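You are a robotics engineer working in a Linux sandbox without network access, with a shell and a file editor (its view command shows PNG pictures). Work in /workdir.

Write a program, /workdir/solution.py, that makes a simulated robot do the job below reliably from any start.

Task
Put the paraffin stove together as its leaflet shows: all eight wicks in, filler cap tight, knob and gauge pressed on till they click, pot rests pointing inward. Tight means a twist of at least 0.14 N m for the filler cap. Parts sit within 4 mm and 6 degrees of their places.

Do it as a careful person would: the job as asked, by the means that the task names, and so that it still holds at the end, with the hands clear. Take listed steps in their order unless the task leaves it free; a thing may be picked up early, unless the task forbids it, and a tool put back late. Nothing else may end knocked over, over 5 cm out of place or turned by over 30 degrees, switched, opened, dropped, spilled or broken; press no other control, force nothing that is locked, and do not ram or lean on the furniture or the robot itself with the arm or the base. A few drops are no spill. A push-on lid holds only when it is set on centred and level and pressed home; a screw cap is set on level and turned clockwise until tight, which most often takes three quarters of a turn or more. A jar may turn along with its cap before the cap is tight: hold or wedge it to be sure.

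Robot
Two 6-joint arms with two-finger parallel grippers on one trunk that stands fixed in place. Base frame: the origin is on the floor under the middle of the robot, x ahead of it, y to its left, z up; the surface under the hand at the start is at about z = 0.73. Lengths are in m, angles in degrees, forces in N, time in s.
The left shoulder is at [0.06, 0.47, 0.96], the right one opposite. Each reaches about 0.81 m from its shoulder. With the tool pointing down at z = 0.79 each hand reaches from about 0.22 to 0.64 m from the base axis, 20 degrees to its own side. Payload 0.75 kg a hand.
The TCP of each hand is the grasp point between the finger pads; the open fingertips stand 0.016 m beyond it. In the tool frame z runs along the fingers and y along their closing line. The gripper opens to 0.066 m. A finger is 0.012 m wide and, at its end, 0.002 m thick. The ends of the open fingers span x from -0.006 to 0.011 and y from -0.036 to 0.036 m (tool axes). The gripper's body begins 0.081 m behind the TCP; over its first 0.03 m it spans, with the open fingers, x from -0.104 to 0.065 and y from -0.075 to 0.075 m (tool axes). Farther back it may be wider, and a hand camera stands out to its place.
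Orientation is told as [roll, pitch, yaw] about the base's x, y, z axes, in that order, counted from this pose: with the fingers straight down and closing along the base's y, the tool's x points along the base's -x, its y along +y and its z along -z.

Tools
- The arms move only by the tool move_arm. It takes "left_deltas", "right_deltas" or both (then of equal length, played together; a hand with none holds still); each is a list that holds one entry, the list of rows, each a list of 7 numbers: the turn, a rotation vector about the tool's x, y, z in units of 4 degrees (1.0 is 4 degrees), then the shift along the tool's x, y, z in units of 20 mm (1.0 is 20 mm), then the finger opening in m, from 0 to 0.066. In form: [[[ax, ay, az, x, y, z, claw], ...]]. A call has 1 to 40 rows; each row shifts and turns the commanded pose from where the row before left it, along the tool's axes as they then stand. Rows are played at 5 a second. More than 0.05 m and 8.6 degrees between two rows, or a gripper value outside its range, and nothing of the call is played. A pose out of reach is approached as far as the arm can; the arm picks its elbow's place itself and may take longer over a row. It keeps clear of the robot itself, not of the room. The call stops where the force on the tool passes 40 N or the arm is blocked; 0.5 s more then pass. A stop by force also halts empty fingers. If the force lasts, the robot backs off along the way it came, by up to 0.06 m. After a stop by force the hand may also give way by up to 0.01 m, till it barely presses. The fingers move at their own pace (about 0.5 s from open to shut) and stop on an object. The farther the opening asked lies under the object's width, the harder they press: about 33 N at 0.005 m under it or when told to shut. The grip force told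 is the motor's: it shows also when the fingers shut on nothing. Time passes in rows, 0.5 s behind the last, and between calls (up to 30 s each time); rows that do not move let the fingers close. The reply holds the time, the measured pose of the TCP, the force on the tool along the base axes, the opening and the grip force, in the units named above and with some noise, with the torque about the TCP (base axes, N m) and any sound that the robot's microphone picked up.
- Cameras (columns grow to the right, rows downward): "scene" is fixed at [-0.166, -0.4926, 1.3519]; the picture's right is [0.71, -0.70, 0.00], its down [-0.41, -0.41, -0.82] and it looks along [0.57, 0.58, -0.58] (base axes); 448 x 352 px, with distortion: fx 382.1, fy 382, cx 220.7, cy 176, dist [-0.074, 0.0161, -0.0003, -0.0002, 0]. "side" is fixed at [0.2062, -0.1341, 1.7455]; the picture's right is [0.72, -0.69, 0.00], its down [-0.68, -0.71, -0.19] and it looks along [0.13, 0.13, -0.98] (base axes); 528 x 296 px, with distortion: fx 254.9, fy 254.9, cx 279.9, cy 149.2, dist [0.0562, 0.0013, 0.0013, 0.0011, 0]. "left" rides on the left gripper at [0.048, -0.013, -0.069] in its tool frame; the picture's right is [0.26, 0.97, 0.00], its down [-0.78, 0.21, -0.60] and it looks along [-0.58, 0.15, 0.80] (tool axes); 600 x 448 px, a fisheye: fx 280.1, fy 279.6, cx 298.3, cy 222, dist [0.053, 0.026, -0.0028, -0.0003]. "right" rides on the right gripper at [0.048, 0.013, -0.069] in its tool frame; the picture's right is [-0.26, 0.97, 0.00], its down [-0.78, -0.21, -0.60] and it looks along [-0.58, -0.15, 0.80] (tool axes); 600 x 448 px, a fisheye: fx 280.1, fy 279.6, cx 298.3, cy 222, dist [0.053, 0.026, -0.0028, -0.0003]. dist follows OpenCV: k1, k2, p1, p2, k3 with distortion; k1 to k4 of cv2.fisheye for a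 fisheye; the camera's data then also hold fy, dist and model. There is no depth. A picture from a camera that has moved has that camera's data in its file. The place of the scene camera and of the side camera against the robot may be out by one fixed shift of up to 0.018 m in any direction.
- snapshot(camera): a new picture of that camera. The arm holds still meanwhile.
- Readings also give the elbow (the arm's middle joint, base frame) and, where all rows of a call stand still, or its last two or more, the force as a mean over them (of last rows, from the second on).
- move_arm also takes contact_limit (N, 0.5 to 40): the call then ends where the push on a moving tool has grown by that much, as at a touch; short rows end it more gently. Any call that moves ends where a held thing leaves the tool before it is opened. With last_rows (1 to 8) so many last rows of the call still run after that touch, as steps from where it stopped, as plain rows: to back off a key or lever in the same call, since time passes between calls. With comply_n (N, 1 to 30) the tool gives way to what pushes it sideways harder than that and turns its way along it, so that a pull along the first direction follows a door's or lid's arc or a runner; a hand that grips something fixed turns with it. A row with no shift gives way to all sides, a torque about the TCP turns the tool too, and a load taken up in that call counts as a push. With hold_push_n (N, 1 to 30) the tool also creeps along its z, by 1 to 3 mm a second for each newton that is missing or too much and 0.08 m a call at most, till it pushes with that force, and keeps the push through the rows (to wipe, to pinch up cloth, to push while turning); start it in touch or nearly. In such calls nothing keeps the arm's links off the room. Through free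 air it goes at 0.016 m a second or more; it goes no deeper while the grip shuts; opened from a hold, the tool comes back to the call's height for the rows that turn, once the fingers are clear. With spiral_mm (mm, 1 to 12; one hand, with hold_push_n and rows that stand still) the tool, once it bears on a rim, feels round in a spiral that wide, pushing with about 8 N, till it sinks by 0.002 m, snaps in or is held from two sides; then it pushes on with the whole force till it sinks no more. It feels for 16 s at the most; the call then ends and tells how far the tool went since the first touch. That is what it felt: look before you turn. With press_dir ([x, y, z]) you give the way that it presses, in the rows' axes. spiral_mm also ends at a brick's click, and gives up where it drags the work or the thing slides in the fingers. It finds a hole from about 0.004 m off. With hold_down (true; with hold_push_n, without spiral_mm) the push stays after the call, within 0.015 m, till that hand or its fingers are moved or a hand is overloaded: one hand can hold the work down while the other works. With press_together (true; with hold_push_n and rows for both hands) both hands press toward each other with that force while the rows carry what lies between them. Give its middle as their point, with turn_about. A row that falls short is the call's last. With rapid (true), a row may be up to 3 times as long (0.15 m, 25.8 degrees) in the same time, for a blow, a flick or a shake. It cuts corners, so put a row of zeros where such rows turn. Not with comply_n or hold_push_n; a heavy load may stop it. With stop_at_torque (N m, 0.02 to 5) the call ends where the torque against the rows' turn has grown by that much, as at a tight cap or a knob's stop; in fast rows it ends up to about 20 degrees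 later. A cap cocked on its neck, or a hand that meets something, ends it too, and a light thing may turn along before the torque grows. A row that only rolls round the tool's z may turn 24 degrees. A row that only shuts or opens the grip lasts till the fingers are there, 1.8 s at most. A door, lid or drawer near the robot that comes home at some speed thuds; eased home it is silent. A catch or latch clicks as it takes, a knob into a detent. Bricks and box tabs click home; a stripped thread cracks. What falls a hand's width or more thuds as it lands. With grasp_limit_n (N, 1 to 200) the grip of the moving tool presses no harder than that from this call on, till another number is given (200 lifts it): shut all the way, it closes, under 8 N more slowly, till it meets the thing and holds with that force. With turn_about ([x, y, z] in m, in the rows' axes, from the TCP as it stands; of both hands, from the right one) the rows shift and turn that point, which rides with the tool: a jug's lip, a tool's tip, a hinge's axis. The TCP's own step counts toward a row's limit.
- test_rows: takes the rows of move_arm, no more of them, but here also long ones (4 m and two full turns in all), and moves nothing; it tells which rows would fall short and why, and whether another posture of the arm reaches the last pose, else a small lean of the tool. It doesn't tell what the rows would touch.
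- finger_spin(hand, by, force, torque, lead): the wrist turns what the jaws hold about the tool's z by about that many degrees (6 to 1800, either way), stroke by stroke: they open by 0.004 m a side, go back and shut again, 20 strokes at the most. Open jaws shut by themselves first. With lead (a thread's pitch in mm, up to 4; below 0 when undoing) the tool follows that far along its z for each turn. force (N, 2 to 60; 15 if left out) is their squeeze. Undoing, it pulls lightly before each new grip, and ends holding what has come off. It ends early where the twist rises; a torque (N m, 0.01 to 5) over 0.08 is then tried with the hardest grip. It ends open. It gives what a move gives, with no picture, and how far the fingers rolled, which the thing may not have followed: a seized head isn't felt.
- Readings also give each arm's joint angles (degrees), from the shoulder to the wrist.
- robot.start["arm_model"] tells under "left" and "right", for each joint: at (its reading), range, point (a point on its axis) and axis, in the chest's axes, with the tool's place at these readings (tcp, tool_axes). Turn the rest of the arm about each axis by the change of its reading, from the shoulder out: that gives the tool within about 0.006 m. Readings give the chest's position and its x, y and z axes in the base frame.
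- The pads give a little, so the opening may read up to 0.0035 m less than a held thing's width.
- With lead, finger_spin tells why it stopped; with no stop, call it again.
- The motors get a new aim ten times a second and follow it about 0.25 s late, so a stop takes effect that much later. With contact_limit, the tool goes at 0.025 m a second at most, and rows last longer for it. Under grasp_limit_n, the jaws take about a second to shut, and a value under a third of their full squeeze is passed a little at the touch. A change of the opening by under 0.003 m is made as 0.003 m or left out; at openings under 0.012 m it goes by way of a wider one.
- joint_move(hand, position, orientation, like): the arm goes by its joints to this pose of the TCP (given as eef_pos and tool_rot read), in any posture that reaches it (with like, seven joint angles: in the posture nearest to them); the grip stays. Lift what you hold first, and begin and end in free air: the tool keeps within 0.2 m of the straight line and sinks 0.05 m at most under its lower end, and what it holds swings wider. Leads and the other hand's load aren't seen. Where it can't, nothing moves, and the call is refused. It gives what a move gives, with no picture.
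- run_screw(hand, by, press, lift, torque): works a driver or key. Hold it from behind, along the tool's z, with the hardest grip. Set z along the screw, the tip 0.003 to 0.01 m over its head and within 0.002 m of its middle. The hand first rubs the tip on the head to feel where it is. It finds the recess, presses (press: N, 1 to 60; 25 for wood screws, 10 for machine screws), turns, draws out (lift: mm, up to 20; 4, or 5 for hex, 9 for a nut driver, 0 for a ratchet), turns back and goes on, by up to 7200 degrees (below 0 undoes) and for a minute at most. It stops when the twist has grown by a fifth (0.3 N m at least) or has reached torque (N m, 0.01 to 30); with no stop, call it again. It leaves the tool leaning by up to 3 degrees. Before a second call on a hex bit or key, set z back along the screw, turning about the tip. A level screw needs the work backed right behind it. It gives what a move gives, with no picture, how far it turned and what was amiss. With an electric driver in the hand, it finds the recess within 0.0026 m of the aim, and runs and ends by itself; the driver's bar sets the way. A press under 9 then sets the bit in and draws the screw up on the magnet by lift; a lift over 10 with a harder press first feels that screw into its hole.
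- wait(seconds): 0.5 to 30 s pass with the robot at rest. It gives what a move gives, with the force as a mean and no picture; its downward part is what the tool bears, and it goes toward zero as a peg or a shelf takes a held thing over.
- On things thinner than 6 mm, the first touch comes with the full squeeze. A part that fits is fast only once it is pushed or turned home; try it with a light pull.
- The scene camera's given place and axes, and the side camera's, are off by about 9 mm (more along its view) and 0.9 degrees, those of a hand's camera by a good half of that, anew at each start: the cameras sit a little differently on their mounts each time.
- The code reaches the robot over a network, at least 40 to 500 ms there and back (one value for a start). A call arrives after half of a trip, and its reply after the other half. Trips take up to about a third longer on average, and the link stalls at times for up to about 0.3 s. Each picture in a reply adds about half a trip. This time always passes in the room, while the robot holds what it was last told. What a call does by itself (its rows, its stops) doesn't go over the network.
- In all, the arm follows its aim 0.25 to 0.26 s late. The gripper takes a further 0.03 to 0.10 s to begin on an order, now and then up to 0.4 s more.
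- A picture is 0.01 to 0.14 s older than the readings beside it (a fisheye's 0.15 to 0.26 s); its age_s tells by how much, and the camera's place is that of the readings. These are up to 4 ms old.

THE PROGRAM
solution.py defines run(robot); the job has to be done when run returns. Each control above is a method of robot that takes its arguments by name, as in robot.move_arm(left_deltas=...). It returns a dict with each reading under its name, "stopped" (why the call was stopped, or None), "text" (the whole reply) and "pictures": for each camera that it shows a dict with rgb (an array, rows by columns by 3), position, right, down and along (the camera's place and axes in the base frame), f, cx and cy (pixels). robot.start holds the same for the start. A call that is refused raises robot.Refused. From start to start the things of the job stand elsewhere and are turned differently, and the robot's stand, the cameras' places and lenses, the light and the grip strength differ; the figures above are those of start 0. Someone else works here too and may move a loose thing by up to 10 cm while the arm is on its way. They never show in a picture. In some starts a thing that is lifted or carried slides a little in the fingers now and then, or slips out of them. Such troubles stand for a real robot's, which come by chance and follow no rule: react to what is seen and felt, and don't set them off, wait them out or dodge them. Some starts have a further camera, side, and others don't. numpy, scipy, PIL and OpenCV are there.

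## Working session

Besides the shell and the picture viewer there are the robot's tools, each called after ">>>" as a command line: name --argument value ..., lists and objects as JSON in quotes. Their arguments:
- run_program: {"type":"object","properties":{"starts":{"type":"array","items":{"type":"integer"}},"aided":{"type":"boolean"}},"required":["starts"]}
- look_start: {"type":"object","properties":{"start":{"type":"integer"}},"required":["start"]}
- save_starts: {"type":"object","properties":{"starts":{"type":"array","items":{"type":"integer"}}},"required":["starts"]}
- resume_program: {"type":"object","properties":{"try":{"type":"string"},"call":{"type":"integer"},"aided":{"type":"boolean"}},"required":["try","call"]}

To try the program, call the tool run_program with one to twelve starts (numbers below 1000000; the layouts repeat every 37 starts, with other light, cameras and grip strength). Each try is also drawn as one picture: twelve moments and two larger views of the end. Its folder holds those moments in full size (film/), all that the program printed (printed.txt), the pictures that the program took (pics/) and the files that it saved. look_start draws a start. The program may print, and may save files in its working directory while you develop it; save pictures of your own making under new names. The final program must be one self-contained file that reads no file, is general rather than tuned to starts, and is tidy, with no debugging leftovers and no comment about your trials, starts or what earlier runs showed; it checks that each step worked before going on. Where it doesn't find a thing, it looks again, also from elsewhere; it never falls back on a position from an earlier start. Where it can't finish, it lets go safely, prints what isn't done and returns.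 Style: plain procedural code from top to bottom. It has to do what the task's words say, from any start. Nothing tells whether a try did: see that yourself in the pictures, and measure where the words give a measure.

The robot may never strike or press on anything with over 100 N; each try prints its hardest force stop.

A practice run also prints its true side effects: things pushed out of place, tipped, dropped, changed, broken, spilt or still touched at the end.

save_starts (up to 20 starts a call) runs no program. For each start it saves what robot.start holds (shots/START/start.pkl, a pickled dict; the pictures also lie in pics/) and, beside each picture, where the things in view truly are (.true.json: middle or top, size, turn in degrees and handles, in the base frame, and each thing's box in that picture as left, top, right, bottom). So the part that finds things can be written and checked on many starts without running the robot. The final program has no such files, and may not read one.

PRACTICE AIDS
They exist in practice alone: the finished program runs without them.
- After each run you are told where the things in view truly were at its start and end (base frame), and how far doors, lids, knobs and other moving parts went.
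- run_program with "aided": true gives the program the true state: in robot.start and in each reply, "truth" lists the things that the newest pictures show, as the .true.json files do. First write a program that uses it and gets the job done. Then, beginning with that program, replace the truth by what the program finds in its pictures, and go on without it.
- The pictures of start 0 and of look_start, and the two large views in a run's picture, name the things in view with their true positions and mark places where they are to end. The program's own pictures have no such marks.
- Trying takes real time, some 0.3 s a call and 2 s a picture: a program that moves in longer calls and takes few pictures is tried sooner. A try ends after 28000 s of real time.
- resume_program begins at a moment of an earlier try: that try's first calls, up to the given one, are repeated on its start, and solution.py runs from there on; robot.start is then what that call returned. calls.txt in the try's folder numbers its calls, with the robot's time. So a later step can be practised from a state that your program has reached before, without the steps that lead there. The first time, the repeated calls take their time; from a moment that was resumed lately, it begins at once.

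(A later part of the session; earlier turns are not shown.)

```bash
cd /workdir; cat src/50_motion.py src/60_plan.py
```

```text
# ---------------------------------------------------------------- keeping clear
# A solid is an upright block with rounded corners, or a ring; a hand and its load are sets of spheres.

FINGER_SECTIONS = np.array([[-81, -26, 26, 8, 30], [-48, -24, 28, 6, 26], [-25, -16, 17, 4, 20], [0, -7, 11.7, 1.5, 9],
                            [15.8, -1.6, 8.9, 0, 2.7]])
FINGER_POINTS = np.array([[x, out, z] for z in (15.8, 12, 8, 4, 0, -5, -10, -15, -20, -26, -33, -40, -48, -57, -66)
                          for section in [[np.interp(z, FINGER_SECTIONS[:, 0], column) for column in FINGER_SECTIONS.T[1:]]]
                          for x in np.linspace(*section[:2], 4) for out in section[2:]])
BODY = np.array(grid([-17, 17], np.linspace(-68, 68, 9), [-88, -104], [9]).tolist() + [[0, y, -96, 16] for y in range(-60, 61, 24)]
                + [[-45, 0, -112, 32], [-76, -8, -112, 30], [-76, 8, -112, 30], [44, 0, -100, 22]]
                + [[0, 0, z, 42] for z in (-140, -170, -200)]) / 1000


def solid(frame, low, high, radius=0.0, half=(0, 0), middle=(0, 0, 0), wall=1.0):
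    x, y, z = apply(frame, middle)
    return [x, y, np.radians(heading(frame[:, 0])), *half, radius, wall, z + low, z + high]


def tank_solids(tank):
    return ([solid(tank, 0, DECK, 0.045, (0.057, 0.057)), solid(tank, 0, PLATE, 0.0646),
             solid(tank, 0, RIM, 0.0646, wall=0.004), solid(tank, 0, 0.1, 0.0405), solid(tank, -0.02, 0, 0.0115, middle=NECK)]
            + [solid(tank, -0.04, 0, 0, (0.0085, 0.0085), socket) for socket in SOCKETS]
            + [solid(tank, -0.02, 0, 0.004, middle=spindle) for spindle in (KNOB_SPINDLE, GAUGE_SPINDLE)])


def rack_solids():
    """The bases of the two racks, and the pot rests' sleeves on theirs."""
    if not world.racks:
        return []
    wicks, rests = world.racks["wick"], world.racks["pot rest"]
    return [solid(wicks, 0, 0.026, 0, (0.036, 0.072)), solid(rests, 0, 0.016, 0, (0.05, 0.082), (0.027, 0, 0)),
            solid(rests, 0, 0.044, 0, (0.009, 0.072))]


def part_solids(kind, frame):
    if kind == "pot rest":
        return ([solid(frame, -0.023, 0.023, 0, (0.0055, 0.0045), (0, 0, z)) for z in (0.023, 0.069, 0.115)]
                + [solid(frame, -0.006, 0.006, 0, (0.0275, 0.005), (0.0225, 0, 0.143))])
    shape = SHAPES[kind]
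    if kind == "flame spreader":
        return [solid(frame, 0, shape.height, shape.radius), solid(frame, 0, 0.026, 0.0065)]
    return [solid(frame, 0, shape.height, shape.radius, wall=0.0025 if shape.hollow else 1.0)]


def solids(*left_out, tank=None):
    """All that is known to stand on the table, but for these parts."""
    rows = [solid(pose(place=(world.back + 0.5, 0, TABLE)), 0, 0.3, 0, (0.5, 2))] + rack_solids()
    rows += tank_solids(world.tank if tank is None else tank)
    for part in world.parts:
        if not part.held and not any(part is other for other in left_out):
            rows += part_solids(part.kind, part.pose)
    return np.array(rows)


def gaps(spheres, rows):
    """How far each sphere is from each solid."""
    x, y, yaw, half_x, half_y, radius, wall, low, high = np.asarray(rows).T
    local = (spheres[..., :1] - x + 1j * (spheres[..., 1:2] - y)) * np.exp(-1j * yaw)
    across, along = np.abs(local.real) - half_x, np.abs(local.imag) - half_y
    flat = np.hypot(np.maximum(across, 0), np.maximum(along, 0)) + np.minimum(np.maximum(across, along), 0) - radius
    flat, up = np.maximum(flat, -flat - wall), np.maximum(low - spheres[..., 2:3], spheres[..., 2:3] - high)
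    return np.hypot(np.maximum(flat, 0), np.maximum(up, 0)) + np.minimum(np.maximum(flat, up), 0) - spheres[..., 3:]


def with_radius(points, radius=0.0):
    return np.c_[points, np.full(len(points), radius)]


def corners_of(kind):
    """Points on a part's skin, in its own frame."""
    if kind == "pot rest":
        return np.concatenate([grid([-0.005, 0.005], [-0.005, 0.005], np.linspace(0, 0.148, 12)),
                               grid(np.linspace(0.01, 0.05, 4), [-0.005, 0.005], [0.138, 0.148])])
    shape = SHAPES[kind]
    return np.concatenate([arc([0, 0, z], shape.radius, "any", int(6 + 400 * shape.radius))[:, :3]
                           for z in np.linspace(0, shape.height, 2 + int(shape.height / 0.025))])


def hand_spheres(hand, tool, opening, elbow=None):
    fingers = np.concatenate([on_finger(FINGER_POINTS, opening, side) for side in (-1, 1)])
    spheres = np.concatenate([with_radius(fingers), BODY, [[0.05, 0.013 * SIDE[hand], -0.078, 0.024]]])
    spheres[:, :3] = apply(tool, spheres[:, :3])
    if elbow is not None:
        spheres = np.concatenate([spheres, with_radius(np.linspace(spheres[-2, :3], elbow, 7), 0.042)])
    return spheres


def clearance(hand, joints, opening, rows, loaded=False):
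    """The least gap between an arm, with or without its load, and the solids or the table; the bulky parts need more."""
    arm = arms[hand]
    tool, points, _ = linkage(hand, joints + arm.offset)
    tool = shifted(tool, *arm.shift)
    spheres = hand_spheres(hand, tool, opening, points[2])
    if loaded and arm.load:
        spheres = np.concatenate([spheres, with_radius(apply(tool @ arm.held, corners_of(arm.load.kind)))])
    lowest = spheres[:, 2] - spheres[:, 3]
    gap = np.minimum(gaps(spheres, rows[rows[:, 8] > lowest.min() - 0.04]).min(axis=1, initial=0.04), lowest - TABLE)
    return (gap - (spheres[:, 3] > 0) * np.clip(gap * 2 / 3, 0, 0.008)).min()


# ---------------------------------------------------------------- moving

def between(start, end, share):
    change = Rotation.from_matrix(start[:3, :3].T @ end[:3, :3]).as_rotvec()
    return pose(start[:3, :3] @ Rotation.from_rotvec(change * share).as_matrix(), start[:3, 3] + share * (end[:3, 3] - start[:3, 3]))


def backed(tool, distance):
    return tool @ pose(place=(0, 0, -distance))


def straight_path(hand, corners):
    """Joint angles along straight lines from where the tool is through these poses."""
    path, start = [], tool_now(hand)
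    for end in corners:
        count = 1 + int(length(end[:3, 3] - start[:3, 3]) / 0.02)
        path += [joints_for(hand, between(start, end, k / count)) for k in range(1, count + 1)]
        start = end
    if any(joints is None for joints in path):
        raise Trouble("the %s arm does not reach along its way" % hand)
    return path


def slide(hand, *corners, step=0.012, **options):
    return follow(hand, straight_path(hand, corners), step, **options)


def detour(hand, joints, rise, back):
    """Joint angles with the tool higher and nearer to the robot, drawn in toward the shoulder as far as need be."""
    tool = shifted(true_tool(hand, joints), x=-back, z=rise)
    inward = unit((SHOULDER[hand] - backed(tool, 0.2)[:3, 3]) * [1, 1, 0])
    for distance in np.arange(0, 0.2, 0.015):
        found = joints_for(hand, shifted(tool, *inward * distance))
        if found is not None and found[2] > min(joints[2], 30) - 2 and abs(found[5] - joints[5]) < 90:
            return found
    return joints


def route(hand, goal, opening):
    """The way to these joint angles with the least detour that keeps clear of everything."""
    start, rows = arms[hand].joints, solids()
    at_ends = [clearance(hand, joints, opening, rows, True) for joints in (start, goal)]
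    ends = np.array([true_tool(hand, joints)[:3, 3] for joints in (start, goal)])
    best = (-1.0, None)
    for level, back in sorted(grid([0, 0.03, 0.06, 0.1, 0.15, 0.2], [0, 0.07, 0.14, 0.22]).tolist(), key=sum):
        heights = np.minimum(ends[:, 2].max() - ends[:, 2], 0.08) * (level > 0) + np.minimum(level, 1.12 - ends[:, 2])
        corners = [detour(hand, joints, max(rise, 0), min(back, max(end[0] - 0.2, 0)))
                   for joints, rise, end in zip((start, goal), heights, ends)] + [goal]
        spare = 1.0
        for joints in in_rows(hand, start, corners, 0.015):
            away = length(true_tool(hand, joints)[:3, 3] - ends)
            wanted = min(0.025, *(np.minimum(at_ends, 0.01) - 0.002 + 0.2 * away))
            spare = min(spare, clearance(hand, joints, opening, rows, True) - wanted)
            if spare < best[0]:
                break
        best = max(best, (spare, corners), key=lambda each: each[0])
        if spare >= 0:
            break
    if best[0] < 0: LOG("   route spare %.1f" % (1000 * best[0]))  #dev
    if best[0] < -0.012:
        raise Trouble("there is no clear way for the %s arm" % hand)
    return list(np.repeat(best[1], [2, 2, 1], axis=0))


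def home(hand):
    return pose(DOWN, [0.24, -SIDE[hand] * 0.40, 1.08])


def go_home(hand):
    if length(tool_now(hand)[:3, 3] - home(hand)[:3, 3]) > 0.05:
        follow(hand, route(hand, joints_for(hand, home(hand)), arms[hand].width))


def travel(hand, tool, grip=None, last=0.0):
    """Takes the other arm out of the way and moves the tool to a pose; the last stretch is straight down."""
    go_home(HANDS[hand == "left"])
    goal, above = joints_for(hand, tool), joints_for(hand, shifted(tool, z=last))
    if goal is None:
        raise Trouble("the %s arm does not reach its goal" % hand)
    opening = max(arms[hand].width, grip or 0)
    follow(hand, route(hand, goal if above is None else above, opening) + [goal], 0.03 if arms[hand].load else 0.035, grip)


def settle(hand, tool, points, tolerance, tries=6):
    """Moves straight to a pose until these points of the tool's frame are right, seen from above."""
    for attempt in range(tries):
        misses = apply(tool_now(hand), points) - apply(tool, points)
        LOG("   settle", attempt, misses[0] * 1000)  #dev
        if length(misses * [1, 1, 0.5]).max() < tolerance * (1 + 0.15 * attempt):
            return
        slide(hand, tool, step=0.008)


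def wind_up(hand):
    """By how much each joint's command must lead it for the fingers to push straight down with one newton."""
    tool, points, axes = linkage(hand, arms[hand].joints + arms[hand].offset)
    return (axes * np.cross(apply(tool, PINCH) - points, [0, 0, -1])).sum(axis=1) / STIFFNESS


def press(hand, forces, **options):
    """Leans on what the fingers touch with these downward forces in turn."""
    arm = arms[hand]
    slack = joint_lags(hand, arm.joints).mean(axis=0)
    aims = [arm.joints + slack + force * wind_up(hand) for force in forces]
    return send(hand, in_rows(hand, arm.aim, aims, 0.005), **options)


# ---------------------------------------------------------------- choosing how to hold a part
# A station is a place where a part can stand: its pose there, how deep it sits in its hole, and how high it must rise.

PINCH = np.array([0.0036, 0, 0.012])
GRASPS = {"cap": (0.009, 0.0326), "gauge": (0.011, 0.026), "knob": (0.011, 0.028), "wick": (0.0545, 0.008),
          "inner sleeve": (0.058, 0.051), "outer sleeve": (0.061, 0.0025), "heat shield": (0.076, 0.0025),
          "flame spreader": (0.0195, 0.013)}


def hold_at(point, bearing, lean, width, cost=0.0):
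    """A way to hold something: the tool's pose in that thing's frame."""
    axes = leaning(bearing, lean)
    return Record(tool=pose(axes, point - axes @ PINCH), point=np.array(point), width=width,
                  opening=min(width + (0.012 if width > 0.005 else 0.009), OPEN), cost=cost + (abs(lean) / 25) ** 1.5 - min(lean, 0) / 20)


def holds(kind):
    if kind == "pot rest":
        return ([hold_at([0.002, 0, 0.134], bearing, lean, 0.01) for bearing in (0, 180) for lean in range(-30, 61, 10)]
                + [hold_at([0, 0, 0.113], bearing, lean, 0.009) for bearing in (90, -90) for lean in (45, 52, 60, 68)])
    height, width = GRASPS[kind]
    walls = [side * (SHAPES[kind].radius - width / 2) for side in (-1, 1)] if width < 0.005 else [0]
    return [hold_at([0, wall, height], 0, lean, width) for wall in walls for lean in range(-20, 51, 10)]


def strain(joints, margin=True):
    """What it costs to work with the arm stretched or a joint near its stop; infinite where it can't."""
    if joints is None or joints[2] < (31 if margin else 17):
        return np.inf
    near_stop = np.maximum(10 - np.minimum(joints - JOINT_LOW, JOINT_HIGH - joints), 0).sum()
    return (max(55 - joints[2], 0) / 15) ** 2 + near_stop / 8 + (joints[5] / 130) ** 4 + (max(35 - joints[4], 0) / 10) ** 2


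def best_stance(hand, kind, hold, station, rows, margin=True):
    """The cheapest turn of a part at a station for a hold: its cost and the part's pose."""
    options = []
    if length(station.pose[:2, 3] - SHOULDER[hand][:2]) > 0.82:
        return np.inf, None
    for spin in [0] if kind == "pot rest" else range(0, 360, 15):
        frame = station.pose @ pose(turn("z", spin))
        tool = frame @ hold.tool
        joints = joints_for(hand, tool)
        if strain(joints, margin) < np.inf:
            path = [joints] + [joints_for(hand, other) for other in
                               (backed(tool, 0.018), backed(tool, 0.045), shifted(tool, z=station.rise + 0.015))]
            strains = [strain(joints, margin) for joints in path]
            if max(strains) < np.inf and np.ptp([joints[5] for joints in path]) < 90:
                options.append((max(strains[0], 0.7 * max(strains)), frame, path))
    best = (np.inf, None)
    rows = rows[length(rows[:, :2] - station.pose[:2, 3]) < 0.3 + rows[:, 3]]
    own = np.concatenate([rows, part_solids(kind, station.pose)])
    for cost, frame, path in sorted(options, key=lambda each: each[0]):
        if cost >= best[0] - 0.1:
            break
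        for joints, others in zip(path, (own, own, own, rows)):
            gap = clearance(hand, joints, hold.opening, others)
            cost += np.inf if gap < (0.0015 if margin else -0.003) else 0.3 * max(0.004 - gap, 0) / 0.001
            if cost >= best[0]:
                break
        else:
            best = cost, frame
    return best


def plan_ways(part, stations):
    """For each station, the cost of taking a part there, if need be by way of the others, and the first hop of that way."""
    stations, rows = [station_of(part)] + stations, solids(part)
    grips = [(hand, number, hold) for hand in HANDS for number, hold in enumerate(holds(part.kind))]
    costs = np.array([[best_stance(hand, part.kind, hold, station, rows)[0] + hold.cost / 2 + part.mishaps.count((hand, number))
                       for hand, number, hold in grips] for station in stations])
    pairs = costs[:, None] + costs
    totals, previous = dijkstra(pairs.min(axis=2) + 4, indices=0, return_predecessors=True)
    ways = []
    for end, goal in enumerate(stations[1:], 1):
        first = end
        while previous[first] > 0:
            first = previous[first]
        hand, number, hold = grips[pairs[0, first].argmin()]
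        ways.append(Record(cost=totals[end], goal=goal, station=stations[first], hand=hand, number=number, hold=hold))
    return ways
```

```bash
cd /workdir; cat src/70_carry.py
```

```text
# ---------------------------------------------------------------- measuring parts and the tank

def hides(part, view, points):
    """Which points a part hides from a view, with a little to spare."""
    back = inverse(view.tool @ arms[view.hand].held if part.held else part.pose)
    points, eye = apply(back, points), apply(back, view.camera[:3, 3])
    if part.kind == "pot rest":
        return through_box(points, eye, *POST + [[-0.002], [0.002]]) | through_box(points, eye, *BAR + [[-0.002], [0.002]])
    shape = SHAPES[part.kind]
    return behind(points, eye, shape.radius + 0.001, -0.002, shape.height + 0.001, (shape.radius - 0.004) * shape.hollow)


def in_sight(outline_from, frame, *own):
    """The outline of a thing at about this pose without what other parts and the burner hide."""
    def visible_from(eye, view):
        outline = outline_from(eye, view)
        points = apply(frame, outline[:, :3])
        hidden = behind(apply(inverse(world.tank), points), apply(inverse(world.tank), view.camera[:3, 3]), 0.063, 0.085, 0.09)
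        for part in world.parts:
            if not any(part is other for other in own) and (not part.held or arms[view.hand].load is part):
                hidden |= hides(part, view, points)
        return outline[~hidden]

    return visible_from


def outline_for(part, frame, sunk=0.0):
    def outline_from(eye, view):
        outline = (rest_outline(sunk) if part.kind == "pot rest" else round_outline(part.kind))(eye, view)
        return outline[outline[:, 2] >= sunk - 1e-6]

    return in_sight(outline_from, frame, part)


def stove_outline(eye, view):
    """The edges of the tank and of the larger parts that are on it, in the tank's frame."""
    edges = [in_sight(tank_outline, world.tank)(eye, view)]
    for part in world.parts:
        if part.fitted and part.kind not in ("wick", "pot rest"):
            place = apply(inverse(world.tank), part.pose[:3, 3])
            outline = outline_for(part, world.tank @ pose(place=place), 0.01 * SHAPES[part.kind].hollow)(eye - place, view)
            edges.append(outline + np.pad(place, (0, 9)))
    return np.concatenate(edges)


def upright(frame):
    return pose(turn("z", heading(frame[:, 0])), at_height(frame[:, 3], TABLE))


def move_along(holes, change):
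    """Notes that these holes have moved, with what stands in them."""
    for hole in holes:
        hole.pose = change @ hole.pose
        for part in world.parts:
            if part.hole is hole and not part.held:
                part.pose = change @ part.pose


def move_tank(frame):
    move_along(world.seats, frame @ inverse(world.tank))
    world.tank = frame


def move_rack(kind, frame):
    move_along([hole for hole in world.holes if hole.kind == kind], frame @ inverse(world.racks[kind]))
    world.racks[kind] = frame


def check_tank(view, pivot=(0, 0, 0)):
    """Refines the tank's pose from a view; tells whether it was seen about where it should be, or turned about a pivot."""
    spread = [0.01, 0.01, 1.5, 0.003, 0.003, 0.0003]
    fit = fit_outline([view], stove_outline, world.tank, spread)
    if fit.share < 0.65:
        steps = np.arange(-0.012, 0.0121, 0.002)
        start = best_of([view], stove_outline, [world.tank @ pose(turn("z", yaw), np.add(pivot, [x, y, 0])) @ inverse(pose(place=pivot))
                                                for yaw, x, y in grid(np.arange(-12, 13, 2), steps, steps)])
        fit = max(fit, fit_outline([view], stove_outline, start, spread), key=lambda fit: fit.count)
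    LOG("   tank %.2f/%d" % (fit.share, fit.count), to_vector(inverse(world.tank) @ fit.pose)[2:] * [1, 1e3, 1e3, 1e3])  #dev
    SHOW(view, fit.pose, stove_outline, "tank")  #dev
    if fit.share < 0.5 or fit.count < 25:
        return False
    move_tank(upright(fit.pose))
    return True


def fit_part(part, view, guess, spread, pivot, starts, tag):
    """The best fit of a part's outline from several first poses; None where it is not seen."""
    sunk = part.hole.depth + 0.002 if part.hole and not part.held and height_of(part.kind) > 0.03 else 0.0
    outline_from = outline_for(part, guess, sunk)
    firsts = [(best_of([view], outline_from, starts), (4, 3, 2, 2)), (guess, (6, 4, 3, 2, 2)), (guess, (14, 10, 8, 6, 4, 3, 2, 2))]
    fit = max((fit_outline([view], outline_from, guess, spread, reaches, start, pivot, 0.5) for start, reaches in firsts),
              key=lambda fit: fit.count)
    LOG("   %s %s %.2f/%d" % (tag, part.kind, fit.share, fit.count), to_vector(inverse(guess) @ fit.pose) * [1, 1, 1, 1e3, 1e3, 1e3], TRUTH(part.kind, fit.pose))  #dev
    SHOW(view, fit.pose, outline_from, tag)  #dev
    return fit.pose if fit.share > 0.5 and fit.count > 8 else None


def check_part(part, view):
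    """Refines a standing part's pose from a view; tells whether it was seen about where it should be."""
    hole = part.hole
    if hole and hole.on_tank:
        check_tank(view)
        return check_seat(part, view) is not None
    tilt = 1.5 if hole else 0.01
    spread = [tilt, tilt, 4 if part.kind == "pot rest" else 0.01, 0.003, 0.003, 0.0004]
    steps = np.arange(-0.012, 0.0121, 0.001)
    found = fit_part(part, view, part.pose, spread, (0, 0, hole.depth if hole else 0),
                     [shifted(part.pose, x, y) for x, y in grid(steps, steps)], "part")
    if found is None:
        return False
    if hole:
        move_rack(part.kind, shifted(world.racks[part.kind], *(apply(found - part.pose, [0, 0, hole.depth]))[:2]))
    part.pose = found
    return True


def check_seat(part, view):
    """Measures a part that is in a seat; tells whether it sits right, and None where it is not seen."""
    seat = part.hole
    guess = spun_like(part.kind, seat.pose, part.pose) @ pose(turn("y", 0.8 * (part.kind == "pot rest")))
    spread = [2, 2, 4 if part.kind == "pot rest" else 0.01, seat.play, seat.play, 0.004]
    found = fit_part(part, view, guess, spread, (0, 0, seat.depth),
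                     [shifted(guess, z=high) for high in np.arange(0, seat.depth + 0.003, 0.001)], "seat")
    if found is None:
        return None
    part.pose, miss = found, to_vector(inverse(guess) @ found)
    return length(miss[:2]) < 4 and abs(miss[2]) < 5 and length(miss[3:5]) < 0.0035 and miss[5] < 0.003


def check_load(hand, view):
    """Refines how the load sits in the fingers from a view; tells whether it was seen."""
    arm = arms[hand]
    guess = view.tool @ arm.held
    starts = [shifted(view.tool @ pose(turn("y", angle), PINCH) @ pose(place=-PINCH) @ arm.held, z=-drop)
              for angle, drop in grid(np.arange(-24, 25), np.arange(-0.003, 0.0121, 0.001))]
    found = fit_part(arm.load, view, guess, [3, 3, 2, 0.001, 0.001, 0.0015], apply(inverse(arm.held), PINCH), starts, "load")
    if found is not None:
        arm.held = inverse(view.tool) @ found
    return found is not None


# ---------------------------------------------------------------- picking up and setting down

NUDGES = np.array([[0, 0], [0, 0], [2, 0], [-2, 0]]) / 1000


def on_table(frame):
    return Record(pose=frame, depth=0.0, rise=0.01, on_tank=False)


def station_of(part):
    return Record(**{**vars(part.hole), "pose": part.pose}) if part.hole else on_table(part.pose)


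def spun_like(kind, frame, other):
    """A round part's pose turned about its own axis to face like another pose."""
    return frame if kind == "pot rest" else frame @ pose(turn("z", heading((inverse(frame) @ other)[:, 0])))


def close_in(hand, tool, last):
    """Brings the open fingers to a pose; they are lined up before the last stretch."""
    slide(hand, backed(tool, last + 0.015), backed(tool, last), step=0.008)
    settle(hand, backed(tool, last), [PINCH], 0.002)
    slide(hand, tool, step=0.008, free=False)


def gripping(hand):
    """Whether the fingers stand as far apart as the hold on their load asks."""
    arm = arms[hand]
    return max(arm.hold.width - 0.005, 0.0006) < arm.width < arm.hold.width + 0.003


def stance_at(hand, kind, hold, station, rows):
    """How to turn a part at a station for a hold, with room to spare if that can be had."""
    for margin in (True, False):
        stance = best_stance(hand, kind, hold, station, rows, margin)[1]
        if stance is not None:
            return stance
    raise Trouble("the %s hand does not get at the %s's place" % (hand, kind))


def pick(part, hand, hold):
    arm = arms[hand]
    stance = stance_at(hand, part.kind, hold, station_of(part), solids(part))
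    travel(hand, backed(stance @ hold.tool, 0.045), hold.opening)
    if not check_part(part, snap(hand)):
        raise Trouble("the %s is not where it was" % part.kind)
    part.pose = spun_like(part.kind, part.pose, stance)
    tool = part.pose @ hold.tool
    close_in(hand, tool, 0.02)
    LOG("   at grasp", to_vector(inverse(tool) @ tool_now(hand)) * [1, 1, 1, 1e3, 1e3, 1e3])  #dev
    held = inverse(tool_now(hand)) @ part.pose
    arm.hold, arm.held = hold, shifted(held, y=-apply(held, hold.point)[1])
    set_grip(hand, 0)
    LOG("   width %.4f" % arm.width)  #dev
    if not gripping(hand):
        raise Trouble("the fingers missed the %s" % part.kind)
    part.held, part.fitted, arm.load = True, False, part
    slide(hand, shifted(tool_now(hand), z=station_of(part).rise + 0.015), step=0.01)
    LOG("   lifted, width %.4f" % arm.width)  #dev


def line_up(hand, station, stance, nudge):
    """Looks at the load and the tank and brings the load right over a station's mouth; returns the tool's pose at the seat."""
    arm = arms[hand]
    slide(hand, shifted(stance @ inverse(arm.held), z=station.rise + 0.007))
    view = snap(hand)
    if not (check_load(hand, view) or gripping(hand)):
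        raise Trouble("the %s is not in the hand" % arm.load.kind)
    if station.on_tank and not check_tank(view) and arm.load.kind not in ("outer sleeve", "heat shield"):
        raise Trouble("the tank is not where it was")
    tool = spun_like(arm.load.kind, station.pose, stance) @ inverse(arm.held)
    tool = shifted(tool, *turn("z", heading(tool[:, 1]) - 90)[:2, :2] @ nudge)
    slide(hand, shifted(tool, z=station.rise + 0.01), shifted(tool, z=station.depth + 0.004), step=0.006)
    settle(hand, shifted(tool, z=station.depth + 0.004), [arm.held[:3, 3]], 0.0007 if station.depth else 0.003)
    return tool


def work_in(hand, tool):
    """Goes down to a pose in short steps until it is there or sticks; tells by how much the tool stays above it."""
    before, high = np.inf, tool_now(hand)[2, 3] - tool[2, 3]
    while 0.001 < high < before - 0.006:
        slide(hand, shifted(tool, z=max(high - 0.012, -0.002)), step=0.004, free=False)
        before, high = high, tool_now(hand)[2, 3] - tool[2, 3]
        LOG("   in: high %.1f" % (high * 1000), (apply(tool_now(hand), arms[hand].held[:3, 3]) - apply(tool, arms[hand].held[:3, 3]))[:2] * 1000, arms[hand].force)  #dev
    return high


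def feel_in(hand, tool):
    """Feels round for the hole under the load and pushes the load into it; tells by how much the tool stays above a pose."""
    down = linkage(hand, arms[hand].aim)[0][:3, :3].T @ [0, 0, -1]
    if not send(hand, [arms[hand].aim] * 3, hold_push_n=8, spiral_mm=4, press_dir=down.tolist())["stopped"]:
        anchor(hand)
    LOG("   felt", (tool_now(hand) - tool)[:3, 3] * 1000, arms[hand].force)  #dev
    return tool_now(hand)[2, 3] - tool[2, 3]


def press_on(hand, clicks):
    """Presses the load ever harder until one more click is heard."""
    for force in range(14, 60, 7):
        if world.clicks > clicks or press(hand, [force] * 3)["stopped"]:
            break
        LOG("   press", force, arms[hand].force, in_tank(hand))  #dev
    press(hand, [0, 0, 0])


def let_go(hand, station):
    arm = arms[hand]
    part = arm.load
    set_grip(hand, arm.hold.opening)
    part.pose = spun_like(part.kind, station.pose, tool_now(hand) @ arm.held)
    part.hole, part.held, arm.load = station if station.depth else None, False, None
    slide(hand, backed(tool_now(hand), 0.045), step=0.01)


def put(hand, station):
    """Sets the load into a station; tells whether it is seen, or heard, to sit right there."""
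    arm = arms[hand]
    part, clicks = arm.load, world.clicks
    snaps = station.on_tank and part.kind in ("gauge", "knob")
    inside = 0.003 if snaps else max(station.depth - 0.003, 0.004)
    stance = stance_at(hand, part.kind, Record(tool=inverse(arm.held), opening=arm.hold.opening), station, solids())
    travel(hand, shifted(stance @ inverse(arm.held), z=station.rise + 0.015), last=0.015)
    for nudge in NUDGES:
        tool = line_up(hand, station, stance, nudge)
        if snaps:
            slide(hand, shifted(tool, z=station.depth - 0.002), step=0.003, free=False)
        elif work_in(hand, tool) < inside or not station.depth:
            break
        if feel_in(hand, tool) < inside or world.clicks > clicks:
            break
    else:
        slide(hand, shifted(tool_now(hand), z=station.rise - station.depth + 0.015))
        raise Trouble("the %s does not go in" % part.kind)
    if snaps:
        press_on(hand, clicks)
    let_go(hand, station)
    view = snap(hand)
    if not station.on_tank:
        return check_part(part, view)
    check_tank(view)
    seated = check_seat(part, view)
    return world.clicks > clicks if snaps else bool(seated)


def hop(part, way):
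    """Takes a part over the first stretch of its way; tells whether it sits right there."""
    LOG("hop", part.kind, way.hand, "cost %.1f" % way.cost, way.hold.point, "lean %.0f" % np.degrees(np.arccos(-way.hold.tool[2, 2])), "from", part.pose[:2, 3], "to", way.station.pose[:2, 3], "goal", way.goal.pose[:2, 3])  #dev
    part.mishaps.append((way.hand, way.number))
    pick(part, way.hand, way.hold)
    right = put(way.hand, way.station)
    if right:
        part.mishaps.pop()
    return right
```

```bash
cd /workdir; cat src/80_tank.py src/90_job.py
```

```text
# ---------------------------------------------------------------- bringing the tank within reach of both hands

def tank_gaps(centres, spheres):
    """How far these spheres would be from the tank's side with its middle at each of these places."""
    body = [solid(pose(world.tank[:3, :3]), -1, 2, 0.045, (0.057, 0.057))]
    return gaps(spheres - np.pad(centres[..., None, :], [(0, 0)] * centres.ndim + [(0, 2)]), body)[..., 0]


def awkwardness(centres):
    """What it costs in reach to work with the tank's middle at these places."""
    left, right = (length(centres - SHOULDER[hand][:2]) for hand in HANDS)
    neck = np.minimum(*(length(centres + world.tank[:2, :3] @ NECK - SHOULDER[hand][:2]) for hand in HANDS))
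    beyond = np.maximum([left - 0.54, right - 0.58], 0)
    return (0.3 * beyond + np.array([[16], [8]]) * beyond ** 2).sum(axis=0) + 10 * np.maximum(neck - 0.565, 0)


def along(corners):
    """Places along paths that are given by their corners."""
    shares = np.linspace(0, 1, 9)[1:, None]
    return np.concatenate([corners[:, k, None] + shares * (corners[:, k + 1, None] - corners[:, k, None]) for k in (0, 1)], axis=1)


def loose_parts():
    return [part for part in world.parts if part.hole is None]


def footprints(parts):
    return np.array([[*part.pose[:3, 3], SHAPES[part.kind].radius] for part in parts]).reshape(-1, 4)


def plan_haul():
    """The corners of the best way for the tank: perhaps a leg to the side, then one toward the robot."""
    start, yaw = world.tank[:2, 3], heading(world.tank[:, 0])
    side, near = (np.array([turn("z", bearing + wrap(yaw - bearing, 90) + off)[:2, 0] for off in offs])
                  for bearing, offs in ((90, (-20, 0, 20)), (180, range(-24, 25, 4))))
    side = [way for way in np.concatenate([side, -side]) if plan_pull(0.04 * way, *loose_parts()).cost < np.inf]
    firsts = [[0, 0]] + [way * distance for way in side for distance in (0.04, 0.07, 0.1, 0.13)]
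    seconds = np.concatenate([[[0, 0]]] + [near * distance for distance in np.arange(0.03, 0.26, 0.01)])
    legs = np.array([[[0, 0], first, second] for first in firsts for second in seconds])
    corners = start + np.cumsum(legs, axis=1)
    costs = awkwardness(corners[:, 2]) + (0.05 * length(legs) + [0, 0.05, 0.01] * (length(legs) > 0)).sum(axis=1)
    costs[(corners[:, 2, 0] < min(world.low[0] + 0.09, start[0])) | (corners[:, :, 1].max(axis=1) > world.high[1] - 0.1)] = np.inf
    border = np.concatenate([np.linspace(a, b, 9) for a, b in (([-1, -1], [-1, 1]), ([-1, 1], [1, 1]), ([1, 1], [1, -1]), ([1, -1], [-1, -1]))])
    fixed = with_radius(np.concatenate([apply(pose(turn("z", np.degrees(rack[2])), [*rack[:2], TABLE]), with_radius(border * rack[3:5]))
                                        for rack in rack_solids()[:2]]))
    wanted = np.minimum(tank_gaps(start, fixed) - 0.003, 0.014)
    best = (costs[0], corners[0])
    for batch in np.array_split(np.argsort(costs), 40):
        if costs[batch[0]] < best[0]:
            places = along(corners[batch])
            total = costs[batch] + 0.015 * (tank_gaps(places, footprints(loose_parts())).min(axis=1) < 0.018).sum(axis=1)
            total[(tank_gaps(places, fixed) < wanted).any(axis=(1, 2))] = np.inf
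            best = min(best, (total.min(), corners[batch[total.argmin()]]), key=lambda each: each[0])
    return best[1]


def free_spots(part, tank_places):
    """Stations on the table for a round part, clear of all else, with how much room each has."""
    radius = SHAPES[part.kind].radius
    spots = world.spots[(world.spots[:, :2] > world.low + radius).all(axis=1) & (world.spots[:, 0] < world.back - radius - 0.05)]
    room, spots = spots[:, 2] - radius, spots[:, [0, 1, 2, 2]] * [1, 1, 0, 0] + [0, 0, TABLE + 0.01, radius]
    rows = solids(part)
    rows[:, 6:8] = 1.0, TABLE
    room = np.min([room, gaps(spots, rows).min(axis=1), tank_gaps(tank_places, spots).min(axis=0) - 0.01], axis=0)
    return spots[room > 0.01, :2], room[room > 0.01]


def park(part, tank_places):
    """Sets a part aside, out of the tank's way."""
    spots, room = free_spots(part, tank_places)
    reach = np.minimum(length(spots - SHOULDER["left"][:2]), length(spots - SHOULDER["right"][:2]) + 0.06)
    costs = 2 * np.maximum(reach - 0.5, 0) + 0.2 * length(spots - part.pose[:2, 3]) + 6 * np.maximum(0.05 - room, 0)
    for spot in spots[np.argsort(costs)[:60:3]]:
        way = plan_ways(part, [on_table(pose(place=(*spot, TABLE)))])[0]
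        if way.cost < np.inf:
            return hop(part, way)
    raise Trouble("there is no room to set the %s aside" % part.kind)


def plan_pull(shift, *left_out):
    """The hand and the hold on one of the tank's sockets to slide it by a shift, as if these parts were not there."""
    best = Record(cost=np.inf)
    for socket in SOCKETS:
        ahead = unit(world.tank[:2, :3] @ socket) @ unit(shift)
        for hand, bearing, lean in [(hand, bearing, lean) for hand in HANDS for bearing in (0, 180) for lean in range(0, 66, 8)]:
            hold = hold_at(socket - [0, 0, 0.028], heading(socket) + bearing, lean, 0.017, 3.0 * (ahead < 0))
            cost = hold.cost if abs(ahead) > 0.8 else np.inf
            for share, back in ((0, 0), (0, 0.06), (1, 0), (1, 0.06)):
                if cost < best.cost:
                    tank = shifted(world.tank, *share * shift)
                    joints = joints_for(hand, backed(tank @ hold.tool, back))
                    cost += strain(joints) / 3
                    if cost < best.cost and clearance(hand, joints, hold.opening, solids(*left_out, tank=tank)) < 0.002:
                        cost = np.inf
            if cost < best.cost:
                best = Record(cost=cost, hand=hand, hold=hold)
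    return best


def pull_tank(shift):
    """Slides the tank a little way by one of its sockets, taking some of its weight."""
    plan = plan_pull(shift)
    if plan.cost == np.inf:
        raise Trouble("no hand can get hold of the tank")
    hand, hold = plan.hand, plan.hold
    LOG("pull", hand, world.tank[:2, 3], shift, hold.point, "lean %.0f" % np.degrees(np.arccos(-hold.tool[2, 2])))  #dev
    travel(hand, backed(world.tank @ hold.tool, 0.06), hold.opening)
    if not check_tank(snap(hand)):
        raise Trouble("the tank is not where it was")
    tool = world.tank @ hold.tool
    close_in(hand, tool, 0.037)
    set_grip(hand, 0)
    held = inverse(tool_now(hand)) @ world.tank
    reply = slide(hand, shifted(tool, *shift + 0.008 * unit(shift), 0.005), step=0.006, free=False)
    LOG("   pulled", (tool_now(hand) - tool)[:3, 3] * 1000, arms[hand].force, arms[hand].width)  #dev
    slide(hand, tool_now(hand), free=False)
    move_tank(upright(tool_now(hand) @ held))
    set_grip(hand, hold.opening + 0.006)
    slide(hand, backed(tool_now(hand), 0.06), step=0.01)
    if not check_tank(snap(hand), at_height(hold.point, 0)):
        raise Trouble("the tank is not where it was slid to")


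def bring_tank():
    """Does the next thing toward having the tank within good reach; tells whether it is there."""
    corners = plan_haul()
    LOG("haul", corners.ravel())  #dev
    shifts = [shift for shift in np.diff(corners, axis=0) if length(shift) > 0]
    if not shifts:
        return True
    places = along(corners[None])[0]
    in_the_way = [part for part in loose_parts() if tank_gaps(places, footprints([part])).min() < 0.018]
    if in_the_way:
        park(max(in_the_way, key=lambda part: SHAPES[part.kind].radius), places)
    else:
        pull_tank(shifts[0] / np.ceil(length(shifts[0]) / 0.085))
    return False


# ---------------------------------------------------------------- the job

def lay_out_seats():
    """The stations on the tank, in the leaflet's order."""
    def seat(kind, place, height, mouth, clear, play=0.0007, yaw=0.0):
        frame = world.tank @ pose(turn("z", yaw), at_height(place, height))
        return Record(kind=kind, pose=frame, depth=mouth - height, rise=clear - height, play=play, on_tank=True)

    middle = (0, 0)
    world.seats = ([seat("cap", NECK, 0.0645, NECK[2], NECK[2]), seat("gauge", GAUGE_SPINDLE, DECK, 0.068, 0.068),
                    seat("knob", KNOB_SPINDLE, DECK, 0.068, 0.068)]
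                   + [seat("wick", tube, DECK, tube[2], 0.118) for tube in TUBES]
                   + [seat("inner sleeve", middle, PLATE, 0.1, 0.118, 0.002), seat("outer sleeve", middle, PLATE, 0.1, 0.167, 0.002),
                      seat("heat shield", middle, PLATE, RIM, 0.167, 0.002),
                      seat("flame spreader", middle, 0.157, 0.1663, 0.181, 0.002)]
                   + [seat("pot rest", socket, DECK, socket[2], socket[2], 0.001, heading(-socket)) for socket in SOCKETS])


def plan_screwing():
    """The hand and the bearing of its fingers, midway through a stroke, for turning the filler cap."""
    def cost(hand, bearing):
        return sum(strain(joints_for(hand, on_cap(bearing + swing, 0.07))) for swing in (-35, 0, 35))

    options = [(cost(hand, heading(NECK) + flip) + flip / 180, hand, heading(NECK) + flip) for hand in HANDS for flip in (0, 180)]
    if min(options)[0] == np.inf:
        raise Trouble("no hand reaches the filler cap upright")
    return min(options)[1:]


def on_cap(bearing, height):
    return world.tank @ hold_at(at_height(NECK, height), bearing, 0, 0).tool


def twist(hand, bearing, height, swings, **options):
    reply = slide(hand, *[on_cap(bearing + swing, height) for swing in swings], free=False, **options)
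    LOG("   twist %.0f w %.4f" % (swing_of(hand, bearing), arms[hand].width), reply[hand + "_ft_torque"], SOUND(reply)[:30])  #dev
    return reply


def swing_of(hand, bearing):
    return heading((inverse(on_cap(bearing, 0)) @ tool_now(hand))[:, 0]) * -1


def screw_cap(part):
    """Turns the cap in short strokes, for the burner's rim leaves no room for long ones; tells whether it got tight."""
    hand, bearing = plan_screwing()
    height, torque, torques = 0.076, 0.0, [0.0]
    travel(hand, backed(on_cap(bearing + 35, height), 0.045), 0.044)
    if not check_tank(snap(hand)):
        raise Trouble("the tank is not where it was")
    close_in(hand, on_cap(bearing + 35, height + 0.001), 0.02)
    for _ in range(24):
        set_grip(hand, 0)
        if not 0.028 < arms[hand].width < 0.035:
            raise Trouble("the fingers missed the cap")
        reply = twist(hand, bearing, height, range(30, -36, -5), stop_at_torque=0.3)
        if reply["stopped"]:
            set_grip(hand, 0.041)
            twist(hand, bearing, height, [20])
            set_grip(hand, 0)
            for swing in range(15, -26, -4):
                torque = twist(hand, bearing, height, [swing])[hand + "_ft_torque"][2] - np.median(torques)
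                if torque > 0.33:
                    break
        else:
            torques.append(reply[hand + "_ft_torque"][2])
        set_grip(hand, 0.041)
        if torque > 0.2:
            break
        height = max(height - 0.0008, 0.068)
        twist(hand, bearing, height + 0.001, [0, 35])
    twist(hand, bearing, height, [0])
    slide(hand, backed(on_cap(bearing, height), 0.06), step=0.01)
    part.hole.pose = world.tank @ pose(place=at_height(NECK, 0.057))
    view = snap(hand)
    check_tank(view)
    return check_seat(part, view) and torque > 0.2


def free_for(part, holes):
    return [hole for hole in holes if hole.kind == part.kind and not any(other.hole is hole for other in world.parts if other is not part)]


def relay_spots(part):
    """A few free places on the table that both hands reach."""
    spots, room = free_spots(part, world.tank[None, :2, 3])
    costs = np.maximum(*(length(spots - SHOULDER[hand][:2]) for hand in HANDS)) + 3 * np.maximum(0.04 - room, 0)
    return [on_table(pose(place=(*spot, TABLE))) for spot in spots[np.argsort(costs)[:40:8]]]


def next_way(part):
    """The way for a part to the free seat of its kind that is hardest to get to."""
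    seats = free_for(part, world.seats)
    ways = plan_ways(part, seats)
    if max(way.cost for way in ways) > 11:
        relays = free_for(part, world.holes) if part.kind in RACKS else relay_spots(part)
        ways = plan_ways(part, seats + relays)[:len(seats)]
    if not any(way.goal is part.goal for way in ways):
        part.goal = max(ways, key=lambda way: (way.cost < np.inf, way.cost)).goal
    return next(way for way in ways if way.goal is part.goal)


def make_room(part):
    """Sets aside a loose part that keeps the hands from another one."""
    for other in sorted(loose_parts(), key=lambda other: length(other.pose[:3, 3] - part.pose[:3, 3])):
        if other is not part:
            other.held = True
            helps = next_way(part).cost < np.inf
            other.held = False
            if helps:
                return park(other, np.array([world.tank[:2, 3], part.pose[:2, 3]]))
    raise Trouble("no hand can take the %s to its place" % part.kind)


def mount(part):
    """Does the next thing toward having a part fast in its seat; tells whether it is."""
    if part.kind == "cap" and part.fitted:
        part.fitted = screw_cap(part)
        return part.fitted
    if not part.fitted:
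        way = next_way(part)
        if way.cost == np.inf:
            make_room(part)
        else:
            part.fitted = hop(part, way) and way.station is way.goal
    return part.fitted and part.kind != "cap"


def clear_hand(hand):
    """After a mishap: puts back what a hand still holds and takes the hand out of the way."""
    arm = arms[hand]
    anchor(hand)
    part = arm.load
    if part and gripping(hand):
        slide(hand, shifted(tool_now(hand), z=0.02), free=False)
        put(hand, part.hole if part.hole and not part.hole.on_tank else on_table(spot_for(part)))
    elif part:
        part.held, part.hole, arm.load = False, None, None
    if tool_now(hand)[2, 3] < 0.97:
        set_grip(hand, max(arm.grip, arm.width + 0.009))
        slide(hand, backed(tool_now(hand), 0.03), free=False)
    go_home(hand)


def spot_for(part):
    return upright(part.pose) if part.hole is None else relay_spots(part)[0].pose


def find_again(views):
    """Notes anew where the tank, the racks and the parts that are not yet fitted stand."""
    match, frame = spot_tank(views, *WORKSPACE, heading(world.tank[:, 0]) + np.arange(-45, 46, 3))
    LOG("again: tank %.2f" % match, to_vector(inverse(world.tank) @ frame)[2:5] * [1, 1e3, 1e3])  #dev
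    if match < 0.2:
        raise Trouble("the tank is not in sight")
    move_tank(frame)
    check_tank(seeing(views, apply(frame, [0, 0, RIM]))[0])
    for kind, rack in world.racks.items():
        holes = [part.hole.place for part in world.parts if part.kind == kind and part.hole and not part.hole.on_tank]
        if holes:
            swing = 30 if len(holes) > 1 else 0
            match, frame = spot_rack(kind, views, rack[:3, 3], 0.12, heading(rack[:, 0]) + np.arange(-swing, swing + 1, 3), np.array(holes))
            LOG("again: %s %.2f" % (kind, match), to_vector(inverse(rack) @ frame)[2:5] * [1, 1e3, 1e3])  #dev
            if match > 0.2:
                move_rack(kind, frame)
    for part in world.parts:
        if not part.fitted and part.hole and part.hole.on_tank:
            if all(check_seat(part, view) is None for view in seeing(views, apply(part.pose, [0, 0, height_of(part.kind)]))):
                part.hole = None
        if not part.fitted and part.hole is None:
            frame = None if part.kind in RACKS else spot_round(part.kind, views, *WORKSPACE)
            if frame is None:
                raise Trouble("the %s is not in sight" % part.kind)
            LOG("again:", part.kind, (frame - part.pose)[:2, 3] * 1000)  #dev
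            part.pose = frame


def persist(step, *arguments):
    """Repeats a step until it tells that it is done; after a mishap the hands are cleared and all is looked for again."""
    mishaps, upset = 0, False
    for _ in range(20):
        try:
            if upset:
                for hand in HANDS:
                    clear_hand(hand)
                find_again(look_round([0, 90, -90, 45][(mishaps - 1) % 4]))
            upset = False
            if step(*arguments):
                return
        except (Trouble, world.robot.Refused) as trouble:
            LOG("TROUBLE", trouble)  #dev
            CHECKPOINT("trouble")  #dev
            mishaps, upset = mishaps + 1, True
            if mishaps > MISHAPS:
                raise
    raise Trouble("a step keeps failing")


def survey():
    """Calibrates the arms and finds all the parts, looking again from elsewhere where that fails."""
    for roll in (90, -90, 45):
        try:
            views = calibrate()
            try:
                return find_parts(views)
            except Trouble as trouble:
                LOG("TROUBLE", trouble)  #dev
                return find_parts(look_round(roll))
        except Trouble as trouble:
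            LOG("TROUBLE", trouble)  #dev
            last = trouble
    raise last


MISHAPS = 2


def assemble():
    survey()
    lay_out_seats()
    CHECKPOINT("surveyed")  #dev
    persist(bring_tank)
    for kind in dict.fromkeys(seat.kind for seat in world.seats):
        for part in sorted([part for part in world.parts if part.kind == kind], key=lambda part: length(part.pose[:3, 3] - SHOULDER["right"])):
            CHECKPOINT(kind)  #dev
            persist(mount, part)
```

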